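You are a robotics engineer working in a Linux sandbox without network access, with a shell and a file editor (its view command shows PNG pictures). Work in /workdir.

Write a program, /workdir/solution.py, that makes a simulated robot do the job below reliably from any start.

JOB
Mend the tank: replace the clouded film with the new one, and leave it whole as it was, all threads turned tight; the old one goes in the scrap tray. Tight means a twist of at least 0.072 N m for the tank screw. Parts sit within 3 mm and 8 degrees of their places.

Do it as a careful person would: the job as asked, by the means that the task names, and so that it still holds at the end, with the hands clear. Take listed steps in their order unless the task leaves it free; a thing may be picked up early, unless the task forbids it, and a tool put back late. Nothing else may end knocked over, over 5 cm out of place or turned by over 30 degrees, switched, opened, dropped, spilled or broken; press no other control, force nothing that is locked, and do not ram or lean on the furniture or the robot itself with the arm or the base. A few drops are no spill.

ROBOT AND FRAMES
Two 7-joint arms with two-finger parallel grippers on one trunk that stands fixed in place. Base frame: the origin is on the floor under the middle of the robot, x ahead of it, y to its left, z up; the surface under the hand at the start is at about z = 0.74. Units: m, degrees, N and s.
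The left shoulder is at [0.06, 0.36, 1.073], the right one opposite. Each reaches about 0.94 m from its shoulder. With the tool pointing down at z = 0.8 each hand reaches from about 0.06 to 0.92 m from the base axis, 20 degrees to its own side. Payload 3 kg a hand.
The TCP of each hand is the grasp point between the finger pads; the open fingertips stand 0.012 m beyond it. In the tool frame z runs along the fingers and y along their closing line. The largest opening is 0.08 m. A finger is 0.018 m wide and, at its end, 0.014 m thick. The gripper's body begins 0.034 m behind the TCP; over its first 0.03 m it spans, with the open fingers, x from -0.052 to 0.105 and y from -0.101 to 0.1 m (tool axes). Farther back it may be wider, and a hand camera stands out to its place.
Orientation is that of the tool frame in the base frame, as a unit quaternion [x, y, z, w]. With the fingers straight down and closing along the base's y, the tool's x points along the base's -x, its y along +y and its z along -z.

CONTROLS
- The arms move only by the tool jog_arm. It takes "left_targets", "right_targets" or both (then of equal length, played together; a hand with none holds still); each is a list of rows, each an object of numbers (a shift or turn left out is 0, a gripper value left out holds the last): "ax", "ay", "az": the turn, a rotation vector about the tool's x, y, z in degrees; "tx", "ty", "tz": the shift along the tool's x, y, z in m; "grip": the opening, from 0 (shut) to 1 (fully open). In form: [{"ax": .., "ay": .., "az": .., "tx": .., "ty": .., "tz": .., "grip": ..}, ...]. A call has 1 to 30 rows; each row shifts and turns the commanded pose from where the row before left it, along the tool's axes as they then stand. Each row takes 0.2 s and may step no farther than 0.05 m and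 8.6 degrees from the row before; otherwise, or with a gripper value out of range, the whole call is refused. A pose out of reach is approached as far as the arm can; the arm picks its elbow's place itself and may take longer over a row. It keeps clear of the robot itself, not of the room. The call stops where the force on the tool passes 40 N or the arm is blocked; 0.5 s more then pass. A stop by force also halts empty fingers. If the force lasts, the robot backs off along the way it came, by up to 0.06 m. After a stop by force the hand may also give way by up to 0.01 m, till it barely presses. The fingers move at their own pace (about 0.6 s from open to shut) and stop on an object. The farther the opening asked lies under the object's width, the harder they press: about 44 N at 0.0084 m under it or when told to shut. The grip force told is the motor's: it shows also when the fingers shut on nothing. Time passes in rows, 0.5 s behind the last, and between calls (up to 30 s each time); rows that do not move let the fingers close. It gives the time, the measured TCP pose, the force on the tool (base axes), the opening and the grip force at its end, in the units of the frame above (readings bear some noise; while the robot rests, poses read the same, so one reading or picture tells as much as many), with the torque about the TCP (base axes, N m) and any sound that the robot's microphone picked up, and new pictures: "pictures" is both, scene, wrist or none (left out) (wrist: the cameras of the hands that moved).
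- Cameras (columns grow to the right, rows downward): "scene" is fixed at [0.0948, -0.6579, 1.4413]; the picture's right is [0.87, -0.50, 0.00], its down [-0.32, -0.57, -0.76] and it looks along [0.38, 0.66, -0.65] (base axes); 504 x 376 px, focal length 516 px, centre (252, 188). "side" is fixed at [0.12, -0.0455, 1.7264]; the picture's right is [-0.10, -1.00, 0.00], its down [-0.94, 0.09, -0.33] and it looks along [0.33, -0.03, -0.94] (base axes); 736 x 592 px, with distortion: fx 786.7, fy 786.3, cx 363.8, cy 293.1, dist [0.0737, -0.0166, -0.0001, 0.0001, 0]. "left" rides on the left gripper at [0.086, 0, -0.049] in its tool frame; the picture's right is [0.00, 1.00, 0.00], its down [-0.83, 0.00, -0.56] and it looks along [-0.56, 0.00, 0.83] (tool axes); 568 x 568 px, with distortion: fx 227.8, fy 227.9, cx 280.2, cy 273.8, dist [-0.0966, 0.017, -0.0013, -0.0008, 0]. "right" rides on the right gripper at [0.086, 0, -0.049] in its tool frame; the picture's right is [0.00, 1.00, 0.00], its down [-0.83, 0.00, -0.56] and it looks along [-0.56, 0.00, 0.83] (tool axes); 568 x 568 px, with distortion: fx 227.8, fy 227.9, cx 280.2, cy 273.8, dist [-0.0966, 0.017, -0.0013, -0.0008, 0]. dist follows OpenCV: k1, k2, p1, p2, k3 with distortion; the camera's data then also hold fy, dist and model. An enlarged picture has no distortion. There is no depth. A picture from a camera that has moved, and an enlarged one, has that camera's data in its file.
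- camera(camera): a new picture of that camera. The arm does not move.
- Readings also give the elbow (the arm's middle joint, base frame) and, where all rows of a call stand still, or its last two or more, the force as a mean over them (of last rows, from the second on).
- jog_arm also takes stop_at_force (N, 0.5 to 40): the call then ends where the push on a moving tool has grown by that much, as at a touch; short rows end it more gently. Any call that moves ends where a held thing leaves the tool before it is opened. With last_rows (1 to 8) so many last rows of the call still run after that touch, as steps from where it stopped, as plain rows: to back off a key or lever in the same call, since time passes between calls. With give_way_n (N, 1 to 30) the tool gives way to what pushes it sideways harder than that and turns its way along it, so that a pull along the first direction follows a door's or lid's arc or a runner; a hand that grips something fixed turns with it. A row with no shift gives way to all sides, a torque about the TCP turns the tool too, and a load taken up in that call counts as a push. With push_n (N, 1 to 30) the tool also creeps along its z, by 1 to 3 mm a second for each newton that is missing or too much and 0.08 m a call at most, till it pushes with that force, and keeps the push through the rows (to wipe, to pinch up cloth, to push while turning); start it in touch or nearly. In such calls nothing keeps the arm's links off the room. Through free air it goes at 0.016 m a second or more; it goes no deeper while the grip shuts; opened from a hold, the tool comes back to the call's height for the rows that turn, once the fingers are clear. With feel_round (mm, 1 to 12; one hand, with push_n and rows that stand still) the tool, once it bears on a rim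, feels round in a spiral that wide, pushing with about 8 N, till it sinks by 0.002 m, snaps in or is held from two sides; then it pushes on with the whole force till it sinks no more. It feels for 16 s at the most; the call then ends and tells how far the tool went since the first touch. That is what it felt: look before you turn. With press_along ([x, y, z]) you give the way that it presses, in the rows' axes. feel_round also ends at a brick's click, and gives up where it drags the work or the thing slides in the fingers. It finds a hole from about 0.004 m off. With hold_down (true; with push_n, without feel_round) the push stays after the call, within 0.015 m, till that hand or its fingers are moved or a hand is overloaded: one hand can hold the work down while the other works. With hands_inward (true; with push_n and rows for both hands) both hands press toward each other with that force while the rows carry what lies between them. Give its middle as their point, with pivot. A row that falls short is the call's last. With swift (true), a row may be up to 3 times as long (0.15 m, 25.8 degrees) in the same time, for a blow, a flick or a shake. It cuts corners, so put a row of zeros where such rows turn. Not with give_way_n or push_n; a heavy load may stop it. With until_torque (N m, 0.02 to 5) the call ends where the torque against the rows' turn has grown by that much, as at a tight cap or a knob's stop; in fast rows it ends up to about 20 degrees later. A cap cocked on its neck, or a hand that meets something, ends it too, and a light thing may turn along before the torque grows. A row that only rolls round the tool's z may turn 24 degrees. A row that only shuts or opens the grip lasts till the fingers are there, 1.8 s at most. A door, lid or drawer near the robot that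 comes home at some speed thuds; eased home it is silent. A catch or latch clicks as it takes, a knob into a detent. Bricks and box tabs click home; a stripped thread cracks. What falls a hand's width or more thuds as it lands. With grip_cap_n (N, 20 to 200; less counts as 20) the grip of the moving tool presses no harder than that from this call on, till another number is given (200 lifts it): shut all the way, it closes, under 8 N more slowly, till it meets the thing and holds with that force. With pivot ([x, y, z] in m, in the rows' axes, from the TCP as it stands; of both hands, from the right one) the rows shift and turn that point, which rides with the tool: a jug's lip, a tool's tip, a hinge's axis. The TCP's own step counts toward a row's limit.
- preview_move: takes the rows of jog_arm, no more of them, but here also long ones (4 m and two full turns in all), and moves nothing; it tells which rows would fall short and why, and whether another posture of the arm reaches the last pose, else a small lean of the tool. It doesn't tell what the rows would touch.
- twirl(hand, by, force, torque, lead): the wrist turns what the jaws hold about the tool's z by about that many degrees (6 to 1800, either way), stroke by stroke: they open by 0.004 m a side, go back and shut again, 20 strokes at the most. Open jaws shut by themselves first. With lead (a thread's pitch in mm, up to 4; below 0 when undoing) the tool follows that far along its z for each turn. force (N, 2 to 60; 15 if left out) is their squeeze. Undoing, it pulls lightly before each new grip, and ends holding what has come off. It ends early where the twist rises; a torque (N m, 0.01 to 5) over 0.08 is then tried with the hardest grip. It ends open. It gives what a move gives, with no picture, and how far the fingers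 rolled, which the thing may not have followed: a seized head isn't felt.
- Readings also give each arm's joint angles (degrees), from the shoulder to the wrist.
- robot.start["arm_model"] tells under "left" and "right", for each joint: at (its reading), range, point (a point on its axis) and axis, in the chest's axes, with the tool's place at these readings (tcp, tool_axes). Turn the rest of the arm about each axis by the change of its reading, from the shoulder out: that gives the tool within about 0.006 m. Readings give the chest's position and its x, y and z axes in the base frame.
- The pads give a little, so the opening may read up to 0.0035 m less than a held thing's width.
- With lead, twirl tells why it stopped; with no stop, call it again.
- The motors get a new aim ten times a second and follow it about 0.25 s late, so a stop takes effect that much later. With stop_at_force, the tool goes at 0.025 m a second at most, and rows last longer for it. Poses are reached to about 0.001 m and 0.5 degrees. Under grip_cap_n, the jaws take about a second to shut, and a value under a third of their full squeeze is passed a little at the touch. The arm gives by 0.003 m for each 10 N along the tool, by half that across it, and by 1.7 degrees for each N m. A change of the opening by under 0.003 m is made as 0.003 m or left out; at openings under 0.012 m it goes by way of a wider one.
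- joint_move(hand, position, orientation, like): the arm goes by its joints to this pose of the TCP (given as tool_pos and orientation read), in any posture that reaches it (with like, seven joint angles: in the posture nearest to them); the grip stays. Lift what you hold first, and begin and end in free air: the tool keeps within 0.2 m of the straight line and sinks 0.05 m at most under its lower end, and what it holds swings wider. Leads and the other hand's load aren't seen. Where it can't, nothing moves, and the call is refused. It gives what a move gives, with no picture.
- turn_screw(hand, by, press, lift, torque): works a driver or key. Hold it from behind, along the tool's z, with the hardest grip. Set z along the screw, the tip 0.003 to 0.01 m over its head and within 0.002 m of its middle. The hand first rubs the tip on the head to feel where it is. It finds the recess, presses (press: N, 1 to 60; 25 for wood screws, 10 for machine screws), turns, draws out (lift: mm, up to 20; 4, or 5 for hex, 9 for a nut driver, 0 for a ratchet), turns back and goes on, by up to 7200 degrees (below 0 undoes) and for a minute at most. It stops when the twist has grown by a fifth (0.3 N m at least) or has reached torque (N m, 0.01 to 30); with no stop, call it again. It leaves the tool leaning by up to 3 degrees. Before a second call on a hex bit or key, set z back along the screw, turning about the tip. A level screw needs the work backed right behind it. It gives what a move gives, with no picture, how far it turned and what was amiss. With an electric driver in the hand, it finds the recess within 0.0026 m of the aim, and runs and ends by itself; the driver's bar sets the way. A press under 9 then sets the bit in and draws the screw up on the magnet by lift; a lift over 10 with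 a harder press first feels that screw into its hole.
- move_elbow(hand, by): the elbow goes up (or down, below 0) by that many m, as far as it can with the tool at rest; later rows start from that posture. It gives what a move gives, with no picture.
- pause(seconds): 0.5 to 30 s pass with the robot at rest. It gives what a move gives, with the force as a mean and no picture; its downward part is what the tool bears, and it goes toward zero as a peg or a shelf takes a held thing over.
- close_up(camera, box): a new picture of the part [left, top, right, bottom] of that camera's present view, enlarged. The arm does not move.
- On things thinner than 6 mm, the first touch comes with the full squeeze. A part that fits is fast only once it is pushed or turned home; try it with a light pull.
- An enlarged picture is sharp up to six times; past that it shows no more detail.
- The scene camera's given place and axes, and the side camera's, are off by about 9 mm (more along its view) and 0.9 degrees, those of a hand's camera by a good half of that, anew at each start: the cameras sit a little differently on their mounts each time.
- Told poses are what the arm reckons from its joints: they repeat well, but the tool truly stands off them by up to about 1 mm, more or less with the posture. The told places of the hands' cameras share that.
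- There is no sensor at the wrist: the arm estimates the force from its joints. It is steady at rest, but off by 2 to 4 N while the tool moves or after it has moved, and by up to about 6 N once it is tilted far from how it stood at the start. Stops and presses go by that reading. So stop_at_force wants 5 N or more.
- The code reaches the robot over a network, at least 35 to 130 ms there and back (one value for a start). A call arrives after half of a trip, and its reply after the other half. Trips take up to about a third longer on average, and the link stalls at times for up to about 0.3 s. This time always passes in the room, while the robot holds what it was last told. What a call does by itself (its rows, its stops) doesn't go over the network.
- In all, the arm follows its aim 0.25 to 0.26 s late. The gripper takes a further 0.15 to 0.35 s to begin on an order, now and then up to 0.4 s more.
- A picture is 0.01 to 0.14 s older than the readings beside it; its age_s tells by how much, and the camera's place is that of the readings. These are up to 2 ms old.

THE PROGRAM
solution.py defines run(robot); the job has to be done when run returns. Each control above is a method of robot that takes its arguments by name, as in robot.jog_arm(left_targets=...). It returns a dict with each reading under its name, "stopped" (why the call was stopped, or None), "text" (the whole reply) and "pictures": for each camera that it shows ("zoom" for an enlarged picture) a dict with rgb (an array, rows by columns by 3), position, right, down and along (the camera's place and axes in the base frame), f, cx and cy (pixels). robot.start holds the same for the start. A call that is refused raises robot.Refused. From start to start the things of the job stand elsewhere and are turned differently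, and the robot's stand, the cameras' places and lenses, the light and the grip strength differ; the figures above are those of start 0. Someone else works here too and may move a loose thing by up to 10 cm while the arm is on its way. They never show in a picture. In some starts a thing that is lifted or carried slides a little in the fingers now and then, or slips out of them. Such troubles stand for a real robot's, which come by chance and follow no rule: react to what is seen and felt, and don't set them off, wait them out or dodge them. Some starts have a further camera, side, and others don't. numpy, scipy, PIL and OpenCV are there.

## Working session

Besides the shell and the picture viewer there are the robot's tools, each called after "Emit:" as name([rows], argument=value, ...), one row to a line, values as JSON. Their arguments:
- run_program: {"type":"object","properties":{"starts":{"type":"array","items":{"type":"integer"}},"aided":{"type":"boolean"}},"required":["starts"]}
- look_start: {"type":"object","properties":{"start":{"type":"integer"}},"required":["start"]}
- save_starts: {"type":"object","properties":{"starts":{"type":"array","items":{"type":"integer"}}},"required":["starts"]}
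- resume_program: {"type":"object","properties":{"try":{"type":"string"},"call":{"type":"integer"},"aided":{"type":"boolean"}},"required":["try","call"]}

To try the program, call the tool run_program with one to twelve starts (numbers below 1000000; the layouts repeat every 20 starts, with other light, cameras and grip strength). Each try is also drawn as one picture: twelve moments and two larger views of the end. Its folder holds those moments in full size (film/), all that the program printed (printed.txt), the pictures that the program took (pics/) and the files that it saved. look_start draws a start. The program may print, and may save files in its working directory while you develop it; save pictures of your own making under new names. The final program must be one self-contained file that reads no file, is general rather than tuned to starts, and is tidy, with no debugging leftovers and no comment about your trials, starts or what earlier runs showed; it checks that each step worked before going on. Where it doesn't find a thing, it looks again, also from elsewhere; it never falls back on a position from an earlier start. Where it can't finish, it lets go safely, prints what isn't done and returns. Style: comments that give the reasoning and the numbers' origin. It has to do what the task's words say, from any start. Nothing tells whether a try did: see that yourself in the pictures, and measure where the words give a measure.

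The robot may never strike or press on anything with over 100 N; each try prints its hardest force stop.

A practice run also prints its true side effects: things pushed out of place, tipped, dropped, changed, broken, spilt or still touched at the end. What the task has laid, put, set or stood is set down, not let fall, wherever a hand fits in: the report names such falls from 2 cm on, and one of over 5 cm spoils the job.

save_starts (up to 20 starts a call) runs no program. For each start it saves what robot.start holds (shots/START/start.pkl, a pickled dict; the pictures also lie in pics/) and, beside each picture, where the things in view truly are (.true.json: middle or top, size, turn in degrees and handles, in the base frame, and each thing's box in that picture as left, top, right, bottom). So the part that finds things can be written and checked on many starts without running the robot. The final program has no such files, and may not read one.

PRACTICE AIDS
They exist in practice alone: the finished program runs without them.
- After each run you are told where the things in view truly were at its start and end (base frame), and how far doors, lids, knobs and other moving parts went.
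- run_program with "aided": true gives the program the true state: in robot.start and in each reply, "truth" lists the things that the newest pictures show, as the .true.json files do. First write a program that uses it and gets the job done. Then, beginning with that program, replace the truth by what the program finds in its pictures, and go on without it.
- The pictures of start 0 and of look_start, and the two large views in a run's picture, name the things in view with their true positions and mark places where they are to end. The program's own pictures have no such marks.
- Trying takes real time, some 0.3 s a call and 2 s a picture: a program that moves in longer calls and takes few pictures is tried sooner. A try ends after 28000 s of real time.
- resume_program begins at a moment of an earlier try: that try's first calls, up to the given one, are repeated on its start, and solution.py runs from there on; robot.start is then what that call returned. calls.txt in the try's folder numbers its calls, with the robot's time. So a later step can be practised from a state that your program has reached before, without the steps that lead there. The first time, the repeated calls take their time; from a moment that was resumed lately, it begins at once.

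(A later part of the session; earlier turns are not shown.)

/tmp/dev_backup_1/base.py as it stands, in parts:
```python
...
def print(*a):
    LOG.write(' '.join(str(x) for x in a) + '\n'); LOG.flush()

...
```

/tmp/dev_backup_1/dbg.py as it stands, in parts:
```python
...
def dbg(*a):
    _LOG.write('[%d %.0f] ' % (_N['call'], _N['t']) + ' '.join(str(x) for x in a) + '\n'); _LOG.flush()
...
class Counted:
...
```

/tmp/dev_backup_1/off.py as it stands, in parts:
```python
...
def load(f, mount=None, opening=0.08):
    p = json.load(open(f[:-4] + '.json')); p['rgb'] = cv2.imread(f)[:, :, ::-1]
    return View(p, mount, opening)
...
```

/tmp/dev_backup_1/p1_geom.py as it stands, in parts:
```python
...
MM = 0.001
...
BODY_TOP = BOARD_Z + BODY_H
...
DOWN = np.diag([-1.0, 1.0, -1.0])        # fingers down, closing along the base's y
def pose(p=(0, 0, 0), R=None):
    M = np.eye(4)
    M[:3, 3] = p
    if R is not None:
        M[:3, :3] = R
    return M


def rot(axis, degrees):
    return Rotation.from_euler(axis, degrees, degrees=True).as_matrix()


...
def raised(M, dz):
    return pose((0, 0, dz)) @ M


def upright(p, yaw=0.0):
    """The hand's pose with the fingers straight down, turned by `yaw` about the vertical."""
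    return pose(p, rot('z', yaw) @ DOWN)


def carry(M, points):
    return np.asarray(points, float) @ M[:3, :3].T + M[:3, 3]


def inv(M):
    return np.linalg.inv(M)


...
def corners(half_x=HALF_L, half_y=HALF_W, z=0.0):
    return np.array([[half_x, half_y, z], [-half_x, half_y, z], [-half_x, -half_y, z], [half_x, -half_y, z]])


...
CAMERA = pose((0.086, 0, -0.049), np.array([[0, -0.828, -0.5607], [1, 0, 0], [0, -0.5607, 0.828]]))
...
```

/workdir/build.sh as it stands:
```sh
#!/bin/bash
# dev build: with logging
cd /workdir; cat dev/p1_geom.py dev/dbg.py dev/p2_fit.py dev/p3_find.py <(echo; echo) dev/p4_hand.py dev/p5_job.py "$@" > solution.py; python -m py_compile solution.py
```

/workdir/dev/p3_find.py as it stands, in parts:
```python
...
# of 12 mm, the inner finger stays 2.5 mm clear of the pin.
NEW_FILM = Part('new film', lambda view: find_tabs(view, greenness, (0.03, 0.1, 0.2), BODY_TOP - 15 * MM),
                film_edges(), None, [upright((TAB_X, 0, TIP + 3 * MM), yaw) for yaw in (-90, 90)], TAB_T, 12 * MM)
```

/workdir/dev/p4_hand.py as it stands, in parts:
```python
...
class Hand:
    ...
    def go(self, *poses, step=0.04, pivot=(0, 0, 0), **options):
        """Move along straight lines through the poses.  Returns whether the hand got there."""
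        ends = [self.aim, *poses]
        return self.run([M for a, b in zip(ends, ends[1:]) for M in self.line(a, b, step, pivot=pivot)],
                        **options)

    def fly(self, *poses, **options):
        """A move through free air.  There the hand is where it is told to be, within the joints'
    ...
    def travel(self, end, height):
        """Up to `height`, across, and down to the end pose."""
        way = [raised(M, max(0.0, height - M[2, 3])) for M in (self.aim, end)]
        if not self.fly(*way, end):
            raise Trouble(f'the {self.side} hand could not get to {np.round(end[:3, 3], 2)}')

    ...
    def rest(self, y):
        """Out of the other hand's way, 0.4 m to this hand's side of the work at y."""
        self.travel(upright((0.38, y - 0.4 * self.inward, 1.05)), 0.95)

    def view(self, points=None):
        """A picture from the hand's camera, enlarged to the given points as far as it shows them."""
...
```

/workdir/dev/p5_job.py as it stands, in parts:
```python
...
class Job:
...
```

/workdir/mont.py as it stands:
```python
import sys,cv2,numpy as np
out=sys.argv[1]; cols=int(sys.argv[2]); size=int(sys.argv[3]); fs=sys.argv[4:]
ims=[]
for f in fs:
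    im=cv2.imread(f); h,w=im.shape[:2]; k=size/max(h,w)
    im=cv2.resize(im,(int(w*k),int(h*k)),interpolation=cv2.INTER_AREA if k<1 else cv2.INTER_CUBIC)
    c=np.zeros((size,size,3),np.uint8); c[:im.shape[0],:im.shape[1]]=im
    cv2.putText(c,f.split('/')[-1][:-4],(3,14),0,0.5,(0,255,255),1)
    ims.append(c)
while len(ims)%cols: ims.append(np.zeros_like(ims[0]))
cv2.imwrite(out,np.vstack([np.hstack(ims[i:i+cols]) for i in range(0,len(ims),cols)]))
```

```bash
cd /workdir && for s in 22 24 26; do echo == $s; grep -a TRIAL runs/019_start$s/log.txt | cut -c1-260; done; ./L 019_start22 140 190 330 | cut -c1-330
```

```text
== 22
[151 406] TRIAL 0 (8.5, 2) film moved [ 0.75  0.22 -0.17] aim [-0.31 -0.08 -0.07] end [-0.11 -0.18  8.5 ] True sits [-0.18 -0.02 -0.26 -0.12  0.02] [(4, 0), (4, 0), (4, 0), (4, 0)]
[274 563] TRIAL 1 the clamp ring did not get to its place
== 24
[152 395] TRIAL 0 (8.5, 2) film moved [ 0.81 -1.34 -0.06] aim [ 0.28  0.5  -0.29] end [-0.31  0.49  9.3 ] True sits [-1.39  0.85 -0.12 -0.15  0.1 ] [(4, 0), (4, 0), (4, 0), (9, 80)]
[285 561] TRIAL 1 the clamp ring did not get to its place
== 26
[152 403] TRIAL 0 (8.5, 2) film moved [-0.25 -0.18 -0.08] aim [0.01 0.28 0.22] end [0.11 0.18 8.34] True sits [-0.37 -1.34 -0.11 -0.36  0.04] [(4, 0), (4, 0), (4, 0), (4, 0)]
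[287 576] TRIAL 1 the clamp ring did not get to its place
[141 397] truth [(bluecl,[0.383,0.104,0.797],-90.0,0),(tanksc,[0.337,0.154,0.796],-157.0,0),(tanksc,[0.337,0.054,0.796],-86.0,0),(tanksc,[0.431,0.154,0.796],-83.0,0),(tanksc,[0.432,0.054,0.796],-69.0,0)]
[141 397] fit clamp_ring share 0.95 pose [382.18 104.43 802.39] head 89.83 tilt 0.25 moved [0.08 0.52 0.29 0.23 -0.05 -0.01]
[141 397] HELD clamp ring [-0.25 0.7 0.62 0.07 -0.05 -0.17]
[142 399] l 6 at [481.5 127.2 807.2] yaw -90 err [0.05 1.29 0.38 -0.11 0.23 0.08] F [-1.2 -1.9 -2.3] M [0.36 -0.06 0.02] open 17.6/24 J7 -68.0 
[144 400] truth [(bluecl,[0.529,0.127,0.796],-90.0,0),(tanksc,[0.483,0.176,0.795],-157.0,0),(tanksc,[0.483,0.076,0.795],-86.0,0),(tanksc,[0.577,0.176,0.795],-83.0,0),(tanksc,[0.577,0.076,0.795],-69.0,0)]
[144 400] fit clamp_ring share 0.96 pose [527.87 126.54 801.51] head 89.76 tilt 0.67 moved [-0.39 -0.09 0.32 0.42 0.03 -0.07]
[144 400] HELD clamp ring [-0.19 -0.39 0.32 0.42 0.03 -0.07]
[145 401] l 1 at [481.1 125.8 805.6] yaw -90 err [0.08 -0.23 -0.56 -0.15 0. -0.07] F [0.4 -0.4 -2.7] M [0.3 0.08 -0.14] open 17.6/23 J7 -67.4 
[146 403] l 3 {stop_at_force: 8} at [481.2 126. 800.4] yaw -90 err [0.18 -0.03 -0. -0.15 0. -0.07] F [0.3 -2.6 -1.7] M [0.41 0.12 0.1] open 17.6/24 J7 -67.7 
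[147 404] l 1 at [481.2 126. 800.4] yaw -90 err [0.18 -0.03 -0. -0.15 0. -0.07] F [1. -1.7 0.] M [0.47 0.06 0.04] open 29.5/0 J7 -67.7 
[148 405] l 1 at [481.1 126.2 822.1] yaw -90 err [0.08 0.17 0.2 -0.15 0. -0.07] F [1.7 -1.7 0.] M [0.4 0.23 -0.16] open 29.5/0 J7 -66.4 
[150 406] truth [(bluecl,[0.529,0.126,0.782],-90.0,0),(tanksc,[0.482,0.175,0.784],-157.0,0),(tanksc,[0.483,0.075,0.784],-86.0,0),(tanksc,[0.576,0.175,0.784],-83.0,0),(tanksc,[0.577,0.075,0.784],-69.0,0),(resint,[0.529,0.125,0.769],-90.0,0)]
[150 406] fit clamp_ring share 0.95 pose [527.77 125.4 786.48] head 89.72 tilt 0.12 moved [-0.18 -0.02 -0.26 -0.12 0.02 -0.03]
[151 406] TRIAL 0 (8.5, 2) film moved [0.75 0.22 -0.17] aim [-0.31 -0.08 -0.07] end [-0.11 -0.18 8.5] True sits [-0.18 -0.02 -0.26 -0.12 0.02] [(4, 0), (4, 0), (4, 0), (4, 0)]
[151 406] GRIPS [(-90, np.float64(0.02)), (90, np.float64(2.85))]
[152 408] l 1 at [481.1 126.1 822.] yaw -90 err [0.06 0.02 0.04 -0.1 0. -0.05] F [1.7 -1.7 0.4] M [0.4 0.23 -0.17] open 29.5/0 J7 -66.4 
[153 409] l 3 at [480.7 126.1 818.] yaw -90 err [-0.06 0.31 -0.24 0.16 -0. 0.09] F [0.3 -1.5 -0.4] M [0.34 0.05 -0.13] open 29.5/0 J7 -66.1 
[155 410] fit clamp_ring share 0.94 pose [527.73 125.54 786.77] head 89.71 tilt 0.12 moved [-0.04 0.02 0.02 -0.12 0.04 -0.04]
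[156 412] l 1 at [480.7 126.1 807.1] yaw -90 err [-0.03 0.32 -0.17 0.16 -0. 0.29] F [1.9 -1. 0.9] M [0.12 0.22 -0.02] open 29.5/0 J7 -66.6 
[157 414] l 4 {stop_at_force: 8} at [480.8 126.4 793.2] yaw -90 err [0.07 0.62 -0.07 0.16 -0. 0.13] F [0. -0.3 -0.5] M [0.16 -0.11 -0.02] open 29.5/0 J7 -67.2 
[158 415] l 1 at [481.2 125.5 793.3] yaw -90 err [0.47 -0.28 0.03 -0.24 -0.08 0.29] F [1.2 -1.2 0.8] M [0.3 0.09 0.12] open 17.6/24 J7 -67.8 
[159 416] l 4 at [480.9 127.1 803.9] yaw -90 err [0.17 1.32 -3.77 -0.32 0.32 0.13] F [3.5 1.4 -8.6] M [-0.12 0.01 -0.29] open 17.6/24 J7 -67.9 
[161 417] truth [(film,[0.42,0.352,0.766],176.0,1),(bluecl,[0.528,0.127,0.791],-91.0,4),(tanksc,[0.482,0.176,0.792],-157.0,4),(tanksc,[0.481,0.077,0.793],-86.0,4),(tanksc,[0.576,0.176,0.785],-84.0,2),(tanksc,[0.575,0.076,0.787],-70.0,2),(clouded,[0.528,0.127,0.787],-91.0,2),(resint,[0.528,0.126,0.773],-91.0,2)]
[161 417] fit clamp_ring share 0.92 pose [527.53 126.45 795.18] head 89.06 tilt 4.30 moved [-0.47 0.32 -1.96 3.84 0.74 -0.81]
[161 417] HELD clamp ring [0.04 0.41 -4.06 3.84 0.74 -0.81]
[162 420] l 6 at [338.4 105.9 807.6] yaw -89 err [2.92 0.3 -0.81 -0.33 -0.13 0.16] F [9.9 -2.1 -4.2] M [0.23 0.14 -0.05] open 17.8/24 J7 -42.6 
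[163 420] l 1 at [335.3 105.7 808.5] yaw -89 err [-0.18 0.1 0.09 -0.01 -0.13 0.25] F [10.2 0.1 -4.3] M [0.2 0.06 0.07] open 17.8/24 J7 -41.2 
[165 422] truth [(film,[0.27,0.33,0.766],178.0,1),(bluecl,[0.383,0.107,0.793],-89.0,4),(tanksc,[0.336,0.156,0.793],-156.0,4),(tanksc,[0.338,0.056,0.795],-85.0,4),(tanksc,[0.43,0.158,0.788],-82.0,1),(tanksc,[0.432,0.058,0.79],-68.0,1),(clouded,[0.383,0.108,0.788],-89.0,1),(resint,[0.384,0.107,0.774],-89.0,1)]
[165 422] fit clamp_ring share 0.97 pose [382.51 107.17 797.8] head 90.80 tilt 3.90 moved [0.65 0. -3.4 3.89 1.01 0.76]
[165 422] HELD clamp ring [0.65 -0.1 -3.5 3.89 1.01 0.76]
[166 423] l 2 at [334.8 104.3 792.8] yaw -89 err [0.07 -1.13 8.15 -0.27 0.28 0.77] F [5.7 0.9 17.2] M [0.21 -0.17 0.36] open 18.8/24 J7 -33.4 
[167 424] l 1 at [333.3 105. 793.] yaw -90 err [-1.43 -0.43 8.35 -0.24 0.45 0.21] F [0.1 -0.9 3.6] M [0.27 -0.03 0.03] open 18.2/24 J7 -33.9 {stopped: stopped in row 1 (left hand): the force on the tool passed its limit at 40 N (the readings are from after the stop); the commanded pose is now the measured one, stops so far: 1, t
[167 424] PRINT the clamp ring slipped or was held back; looking again
[168 425] l 11 {stop_at_force: 7} at [333.3 105.1 792.9] yaw -90 err [0. 0.1 31.9 0. 0. 0.] F [1.6 -1.5 -0.4] M [0.32 0.01 0.04] open 18.2/24 J7 -33.9 {stopped: "stopped in row 2 (left hand): the force on the tool changed by as much as was asked; the commanded pose now lies on the rows line, as far along as the tool got", stops 
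[169 427] l 1 at [333.3 105.1 792.9] yaw -90 err [0. 0. 0. 0. 0. 0.] F [0.2 -2.3 -1.1] M [0.43 -0.05 -0.04] open 30.2/0 J7 -33.9 {stops so far: 1, the hardest at 40 N}
[170 428] l 1 at [333.7 104.7 832.7] yaw -90 err [0.4 -0.4 -0.2 -0.08 -0.09 0.07] F [1.2 -2.1 0.2] M [0.45 0.24 -0.07] open 30.2/0 J7 -27.7 {stops so far: 1, the hardest at 40 N}
[172 429] truth [(film,[0.269,0.33,0.766],178.0,1),(bluecl,[0.382,0.107,0.786],-90.0,2),(tanksc,[0.336,0.158,0.789],-146.0,19),(tanksc,[0.335,0.058,0.793],-78.0,19),(tanksc,[0.429,0.157,0.785],-83.0,2),(tanksc,[0.429,0.057,0.789],-70.0,2),(clouded,[0.382,0.107,0.787],-90.0,2),(resint,[0.382,0.106,0.773],-90.0,2)]
[172 429] fit clamp_ring share 0.34 pose [527.07 131.63 783.51] head 90.99 tilt 1.56 moved [6.05 0.71 -3.23 0.92 -1.26 1.25]
[173 434] l 17 at [527.1 125.5 970.6] yaw -0 err [-0.66 -0.08 0.6 -0.11 0. -0.23] F [-0.2 -0.9 -0.5] M [0.11 -0.12 -0.11] open 30.2/0 J7 23.6 {stops so far: 1, the hardest at 40 N}
[175 435] truth [(tanksc,[0.335,0.158,0.789],-146.0,19)]
[177 439] truth [(tanksc,[0.429,0.057,0.789],-69.0,2)]
[177 439] fit clamp_ring share 0.96 pose [380.95 108.76 790.71] head 89.79 tilt 3.48 moved [2.76 1.05 15.71 0.67 3.41 -0.23]
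[177 439] GRIPS [(-90, np.float64(0.02)), (90, np.float64(1.0))]
[178 441] l 1 at [527. 125.4 970.7] yaw -0 err [-0.56 -0.16 0.52 -0.08 -0. -0.28] F [-0.3 -0.8 -0.5] M [0.1 -0.11 -0.11] open 30.2/0 J7 23.6 {stops so far: 1, the hardest at 40 N}
[179 444] l 14 at [333.9 109.4 822.3] yaw -90 err [-0.13 0.05 -0.44 -0.07 -0.27 -0.] F [0.4 -0.7 -0.4] M [0.17 0.1 -0.19] open 30.2/0 J7 -69.5 {stops so far: 1, the hardest at 40 N}
[181 445] truth [(tanksc,[0.335,0.159,0.789],-146.0,19),(tanksc,[0.335,0.059,0.793],-78.0,19),(clouded,[0.382,0.108,0.787],-90.0,2),(resint,[0.382,0.107,0.773],-90.0,2)]
[181 445] fit clamp_ring share 0.96 pose [380.44 107.36 790.47] head 89.74 tilt 2.39 moved [-1.38 0.5 -0.32 -0.42 -1.03 -0.04]
[182 447] l 1 at [333.7 108.5 810.7] yaw -90 err [0.17 0.06 -0.45 0.11 -0.25 0.11] F [1. -1.1 -0.1] M [0.14 0.13 -0.14] open 30.2/0 J7 -71.4 {stops so far: 1, the hardest at 40 N}
[183 448] l 4 {stop_at_force: 8} at [333.1 107.7 796.8] yaw -90 err [-0.37 -0.16 -0.37 0.11 -0.25 0.11] F [0.3 -2.3 0.4] M [0.31 -0.14 -0.1] open 30.2/0 J7 -77.4 {stops so far: 1, the hardest at 40 N}
[184 449] l 1 at [334.1 107.8 796.4] yaw -90 err [0.63 -0.06 -0.77 0.11 0.08 0.11] F [1.8 -0.7 -0.2] M [0.21 0.04 0.02] open 17.6/24 J7 -77.6 {stops so far: 1, the hardest at 40 N}
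[185 451] l 4 at [333.3 107.9 810.1] yaw -90 err [-0.17 0.04 -1.48 0.11 0.56 0.1] F [2.6 -1. -3.2] M [0.29 0.4 -0.1] open 17.6/24 J7 -71.7 {stops so far: 1, the hardest at 40 N}
[187 452] truth [(bluecl,[0.38,0.107,0.795],-90.0,6),(tanksc,[0.334,0.158,0.795],-145.0,6),(tanksc,[0.334,0.059,0.8],-78.0,6),(tanksc,[0.428,0.157,0.787],-83.0,3),(tanksc,[0.428,0.057,0.792],-70.0,3),(clouded,[0.381,0.108,0.788],-90.0,3),(resint,[0.381,0.106,0.774],-90.0,3)]
[187 452] fit clamp_ring share 0.94 pose [379.85 107.1 800.49] head 89.39 tilt 6.38 moved [-0.3 0.31 -2.47 4.95 0.48 -0.5]
[187 452] HELD clamp ring [-0.3 0.41 -2.47 4.95 0.48 -0.5]
[188 454] l 1 at [335.2 105.7 806.3] yaw -90 err [-0.28 -0.56 0.38 0.09 0.17 0.] F [-0.5 -2.4 -2.7] M [0.36 0.1 0.01] open 18.1/24 J7 -60.6 {stops so far: 1, the hardest at 40 N}
[190 455] truth [(bluecl,[0.383,0.106,0.791],-90.0,4),(tanksc,[0.337,0.157,0.792],-144.0,4),(tanksc,[0.337,0.057,0.794],-78.0,4),(tanksc,[0.429,0.157,0.785],-83.0,2),(tanksc,[0.43,0.057,0.789],-69.0,2),(clouded,[0.383,0.107,0.787],-90.0,2),(resint,[0.383,0.106,0.773],-90.0,2)]
[190 455] fit clamp_ring share 0.97 pose [382.45 106.12 795.91] head 89.94 tilt 4.52 moved [0.45 -0.09 -5.33 4.13 1.48 0.13]
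[190 455] HELD clamp ring [0.35 -0.09 -5.23 4.13 1.48 0.13]
```

```bash
cd /workdir && ./L 019_start22 107 121 200 | grep -av truth | head -20; cat > dev/x8.py <<'EOF'
def run(robot):
    robot = Counted(robot); job = Job(robot); L, R = job.left, job.right
    L.lens = None; R.lens = None
    tank = pose((0.5295, 0.125, BODY_TOP), rot('z', 90))
    ring = pose((0.385, 0.104, 0.7995), rot('z', 90))
    L.go(raised(L.aim, 0.05)); ring = raised(ring, 0.05)
    def zoom(h, p, r=0.008):
        h.view(); h.view(carry(pose(p), corners(r, r, 0)))
    # screw from the side
    s = carry(ring, (-0.05, -0.047, -0.01))
    for pitch in (-25,):
        Rm = rot('z', -90) @ DOWN @ rot('y', pitch)
        eye = s + (0, -0.135, 0.06)
        R.travel(pose(eye - Rm @ CAMERA[:3, 3], Rm), 0.95) if False else None
    Rm = rot('z', 90) @ DOWN @ rot('y', -30)
    P = pose(s + (0, -0.14, 0.055) - Rm @ CAMERA[:3, 3], Rm)
    dbg('P', P[:3, 3])
    # tank from above, with the right hand
    for xy in [(-0.079, 0), (-0.05, -0.047)]:
        p = carry(tank, (*xy, 0.003))
        Rm = rot('z', 90) @ DOWN @ rot('y', 25)
        R.travel(pose(p + (0, 0, 0.10) - Rm @ CAMERA[:3, 3], Rm), 0.92); zoom(R, p)
    zoom(R, s); zoom(R, carry(ring, (0.05, -0.047, -0.01)))
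    Rm = rot('z', 0) @ DOWN
    R.travel(pose((0.47, -0.04, 0.84), rot('z', 170) @ DOWN), 0.92); zoom(R, s)
EOF
python - <<'EOF'
exec(open('/workdir/dev/p1_geom.py').read())
np.set_printoptions(precision=3, suppress=True)
for yaw,p in ((90,25),(90,-25),(170,0)):
    Rm = rot('z', yaw) @ DOWN @ rot('y', p); print(yaw,p,'cam off', Rm@CAMERA[:3,3], 'along', Rm@CAMERA[:3,2])
EOF
```

```text
[107 352] fit clamp_ring share 0.96 pose [527.78 124.82 801.78] head 89.75 tilt 0.48 moved [0.61 0.23 0.71 0.47 0.36 -0.25]
[107 352] HELD clamp ring [0.28 0.53 0.81 0.47 0.36 -0.41]
[108 354] l 6 at [337.4 103.6 805.9] yaw -90 err [0.27 -1.24 -0.4 0.13 -0.01 -0.16] F [1.6 -2. -2.2] M [0.42 0.17 -0.09] open 17.6/24 J7 -50.3 
[110 355] fit clamp_ring share 0.96 pose [384.16 104.21 800.03] head 90.00 tilt 0.36 moved [0.16 -0.24 -0.57 -0.31 -0.03 0.25]
[110 355] HELD clamp ring [0.02 0.06 -0.67 -0.31 -0.03 0.09]
[111 357] l 2 at [336.4 104. 783.] yaw -90 err [-0.82 -0.89 -0.23 0.16 -0.16 0.1] F [0.5 -2.2 -2.6] M [0.26 0.21 0.05] open 17.6/24 J7 -54.5 
[111 357] AIM clamp ring [-0.8 0.8 19.9 -0.16 -0.16 0.1]
[112 360] l 11 {stop_at_force: 8} at [337.2 103.8 764.6] yaw -90 err [-0.02 -1.09 1.87 0.24 -0.24 0.1] F [0.2 -0.2 2.8] M [0.25 0.07 -0.06] open 17.6/24 J7 -55.8 
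[114 361] fit clamp_ring share 0.92 pose [383.73 104.57 757.96] head 90.07 tilt 0.39 moved [0.14 -0.08 -0.61 0.62 0.33 0.06]
[114 361] LANDED clamp ring True [-0.84 -0.08 0.96 0.38 0.1 0.16]
[115 363] l 1 at [337.1 104. 764.6] yaw -90 err [-0.12 -0.89 1.87 0.16 -0.16 0.1] F [1.2 -0.3 -0.5] M [0.01 0.08 -0.19] open 29.5/0 J7 -55.8 
[116 364] l 1 at [337.1 104.4 787.2] yaw -90 err [-0.12 -0.49 -0.53 0.16 -0.16 0.1] F [1.2 -1.6 -1.] M [0.27 0.19 -0.16] open 29.5/0 J7 -53.8 
[118 365] fit clamp_ring share 0.97 pose [383.39 104.45 757.51] head 90.01 tilt 0.16 moved [-0.96 0.26 0.51 -0.14 -0.07 0.1]
[119 369] l 15 at [529. 229.3 818.6] yaw 0 err [0.15 0.13 -0.12 -0.11 0. 0.44] F [0.6 -2.1 0.2] M [0.37 0.1 -0.02] open 29.5/0 J7 -0.5 
[121 370] fit clouded_film share 0.84 pose [527.98 124.83 778.2] head 89.92 tilt 0.23 moved [-0.35 0.7 -0.52 0.23 0.04 0.02]
90 25 cam off [-0.    -0.057  0.081] along [ 0.     0.158 -0.987]
90 -25 cam off [-0.    -0.099  0.008] along [ 0.     0.858 -0.513]
170 0 cam off [ 0.085 -0.015  0.049] along [-0.552  0.097 -0.828]
```

```bash
cd /workdir && cat > dev/x8.py <<'EOF'
def run(robot):
    robot = Counted(robot); job = Job(robot); L, R = job.left, job.right
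    L.lens = None; R.lens = None
    tank = pose((0.5295, 0.125, BODY_TOP), rot('z', 90))
    held = inv(L.pose) @ pose((0.385, 0.104, 0.7995), rot('z', 90))
    L.go(raised(L.aim, 0.1), upright((0.33, 0.4, 0.91), -90), step=0.02); ring = L.pose @ held
    def zoom(h, p, r=0.004):
        h.view(); h.view(carry(pose(p), corners(r, r, 0)))
    for xy in [(-0.079, 0), (0.079, 0), (-0.05, -0.047), (0.05, 0.047)]:
        p = carry(tank, (*xy, 0.003))
        Rm = rot('z', 90) @ DOWN @ rot('y', 25)
        R.travel(pose(p + (0, 0, 0.115) - Rm @ CAMERA[:3, 3], Rm), 0.88); zoom(R, p)
    p = carry(tank, (-0.079, 0, 0.008)); Rm = rot('z', 90) @ DOWN @ rot('y', -20)
    R.travel(pose(p + (0, -0.13, 0.06) - Rm @ CAMERA[:3, 3], Rm), 0.88); zoom(R, p)
    s = carry(ring, (-0.05, -0.047, -0.012))
    Rm = rot('z', 90) @ DOWN @ rot('y', -25)
    R.travel(pose(s + (0.02, -0.19, -0.005) - Rm @ CAMERA[:3, 3], Rm), 0.88); zoom(R, s)
EOF
./build.sh dev/x8.py
```

```text
(no output)
```

Emit:
resume_program(try="019_start22", call=110, aided=true)

```text
start 22: the program crashed; ended at 371 s after 7 calls; force stops 0; side effects: revat ring is still touched; picture: runs/020_start22/film.png
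truly, at the start (base frame, m): film middle [0.421, 0.352, 0.766], turned 176.0 degrees; blue clamp ring middle [0.53, 0.125, 0.782], turned -90.0 degrees; tank screw middle [0.483, 0.175, 0.78], turned -90.0 degrees; tank screw middle [0.483, 0.075, 0.78], turned -90.0 degrees; tank screw middle [0.577, 0.175, 0.78], turned -90.0 degrees; tank screw middle [0.577, 0.075, 0.78], turned -90.0 degrees; clouded film middle [0.53, 0.125, 0.783], turned -90.0 degrees; scrap tray top [0.5, -0.105, 0.753], turned 90.0 degrees; resin tank leaflet middle [0.747, 0.05, 0.873], turned -91.0 degrees; folded teal t-shirt middle [0.477, 0.641, 0.769], turned -89.0 degrees; folded teal t-shirt middle [0.494, 0.646, 0.749], turned -91.0 degrees; scrap tray middle [0.5, -0.105, 0.76], turned -90.0 degrees; resin tank body middle [0.53, 0.125, 0.769], turned -90.0 degrees; teal work t-shirt middle [0.799, 0.515, 0.781], its own corners (two of the hem, then the upper outer ends) [[0.843, 0.651, 0.742], [0.817, 0.515, 0.741], [0.722, 0.601, 0.743], [0.878, 0.585, 0.741]], the middle of its top edge [0.79, 0.376, 0.749], 13% lying open; stubby screwdriver middle [0.335, -0.042, 0.797], turned 95.0 degrees; resin tank parts board middle [0.46, 0.125, 0.759], turned -90.0 degrees
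truly, at the end (base frame, m): film middle [0.421, 0.352, 0.766], turned 176.0 degrees; blue clamp ring middle [0.376, 0.402, 0.899], turned -90.0 degrees; tank screw middle [0.329, 0.452, 0.897], turned -156.0 degrees; tank screw middle [0.33, 0.351, 0.898], turned -85.0 degrees; tank screw middle [0.423, 0.453, 0.897], turned -83.0 degrees; tank screw middle [0.424, 0.353, 0.897], turned -69.0 degrees; clouded film middle [0.53, 0.125, 0.783], turned -90.0 degrees; scrap tray top [0.5, -0.105, 0.753], turned 90.0 degrees; resin tank body middle [0.53, 0.125, 0.769], turned -90.0 degrees; resin tank parts board middle [0.46, 0.125, 0.759], turned -90.0 degrees; resin tank leaflet middle [0.747, 0.05, 0.873], turned -91.0 degrees; folded teal t-shirt middle [0.477, 0.641, 0.769], turned -89.0 degrees; stubby screwdriver middle [0.335, -0.042, 0.797], turned 95.0 degrees; scrap tray middle [0.5, -0.105, 0.76], turned -90.0 degrees; folded teal t-shirt middle [0.494, 0.646, 0.749], turned -91.0 degrees; teal work t-shirt middle [0.799, 0.515, 0.781], its own corners (two of the hem, then the upper outer ends) [[0.843, 0.651, 0.742], [0.817, 0.515, 0.741], [0.722, 0.601, 0.743], [0.878, 0.585, 0.741]], the middle of its top edge [0.79, 0.376, 0.749], 13% lying open
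Traceback (most recent call last):
  File "solution.py", line 1075, in run
    R.travel(pose(p + (0, 0, 0.115) - Rm @ CAMERA[:3, 3], Rm), 0.88); zoom(R, p)
    ~~~~~~~~^^^^^^^^^^^^^^^^^^^^^^^^^^^^^^^^^^^^^^^^^^^^^^^^^^^^^^^^
  File "solution.py", line 637, in travel
    raise Trouble(f'the {self.side} hand could not get to {np.round(end[:3, 3], 2)}')
<run_path>.Trouble: the right hand could not get to [0.53 0.26 0.81]
```

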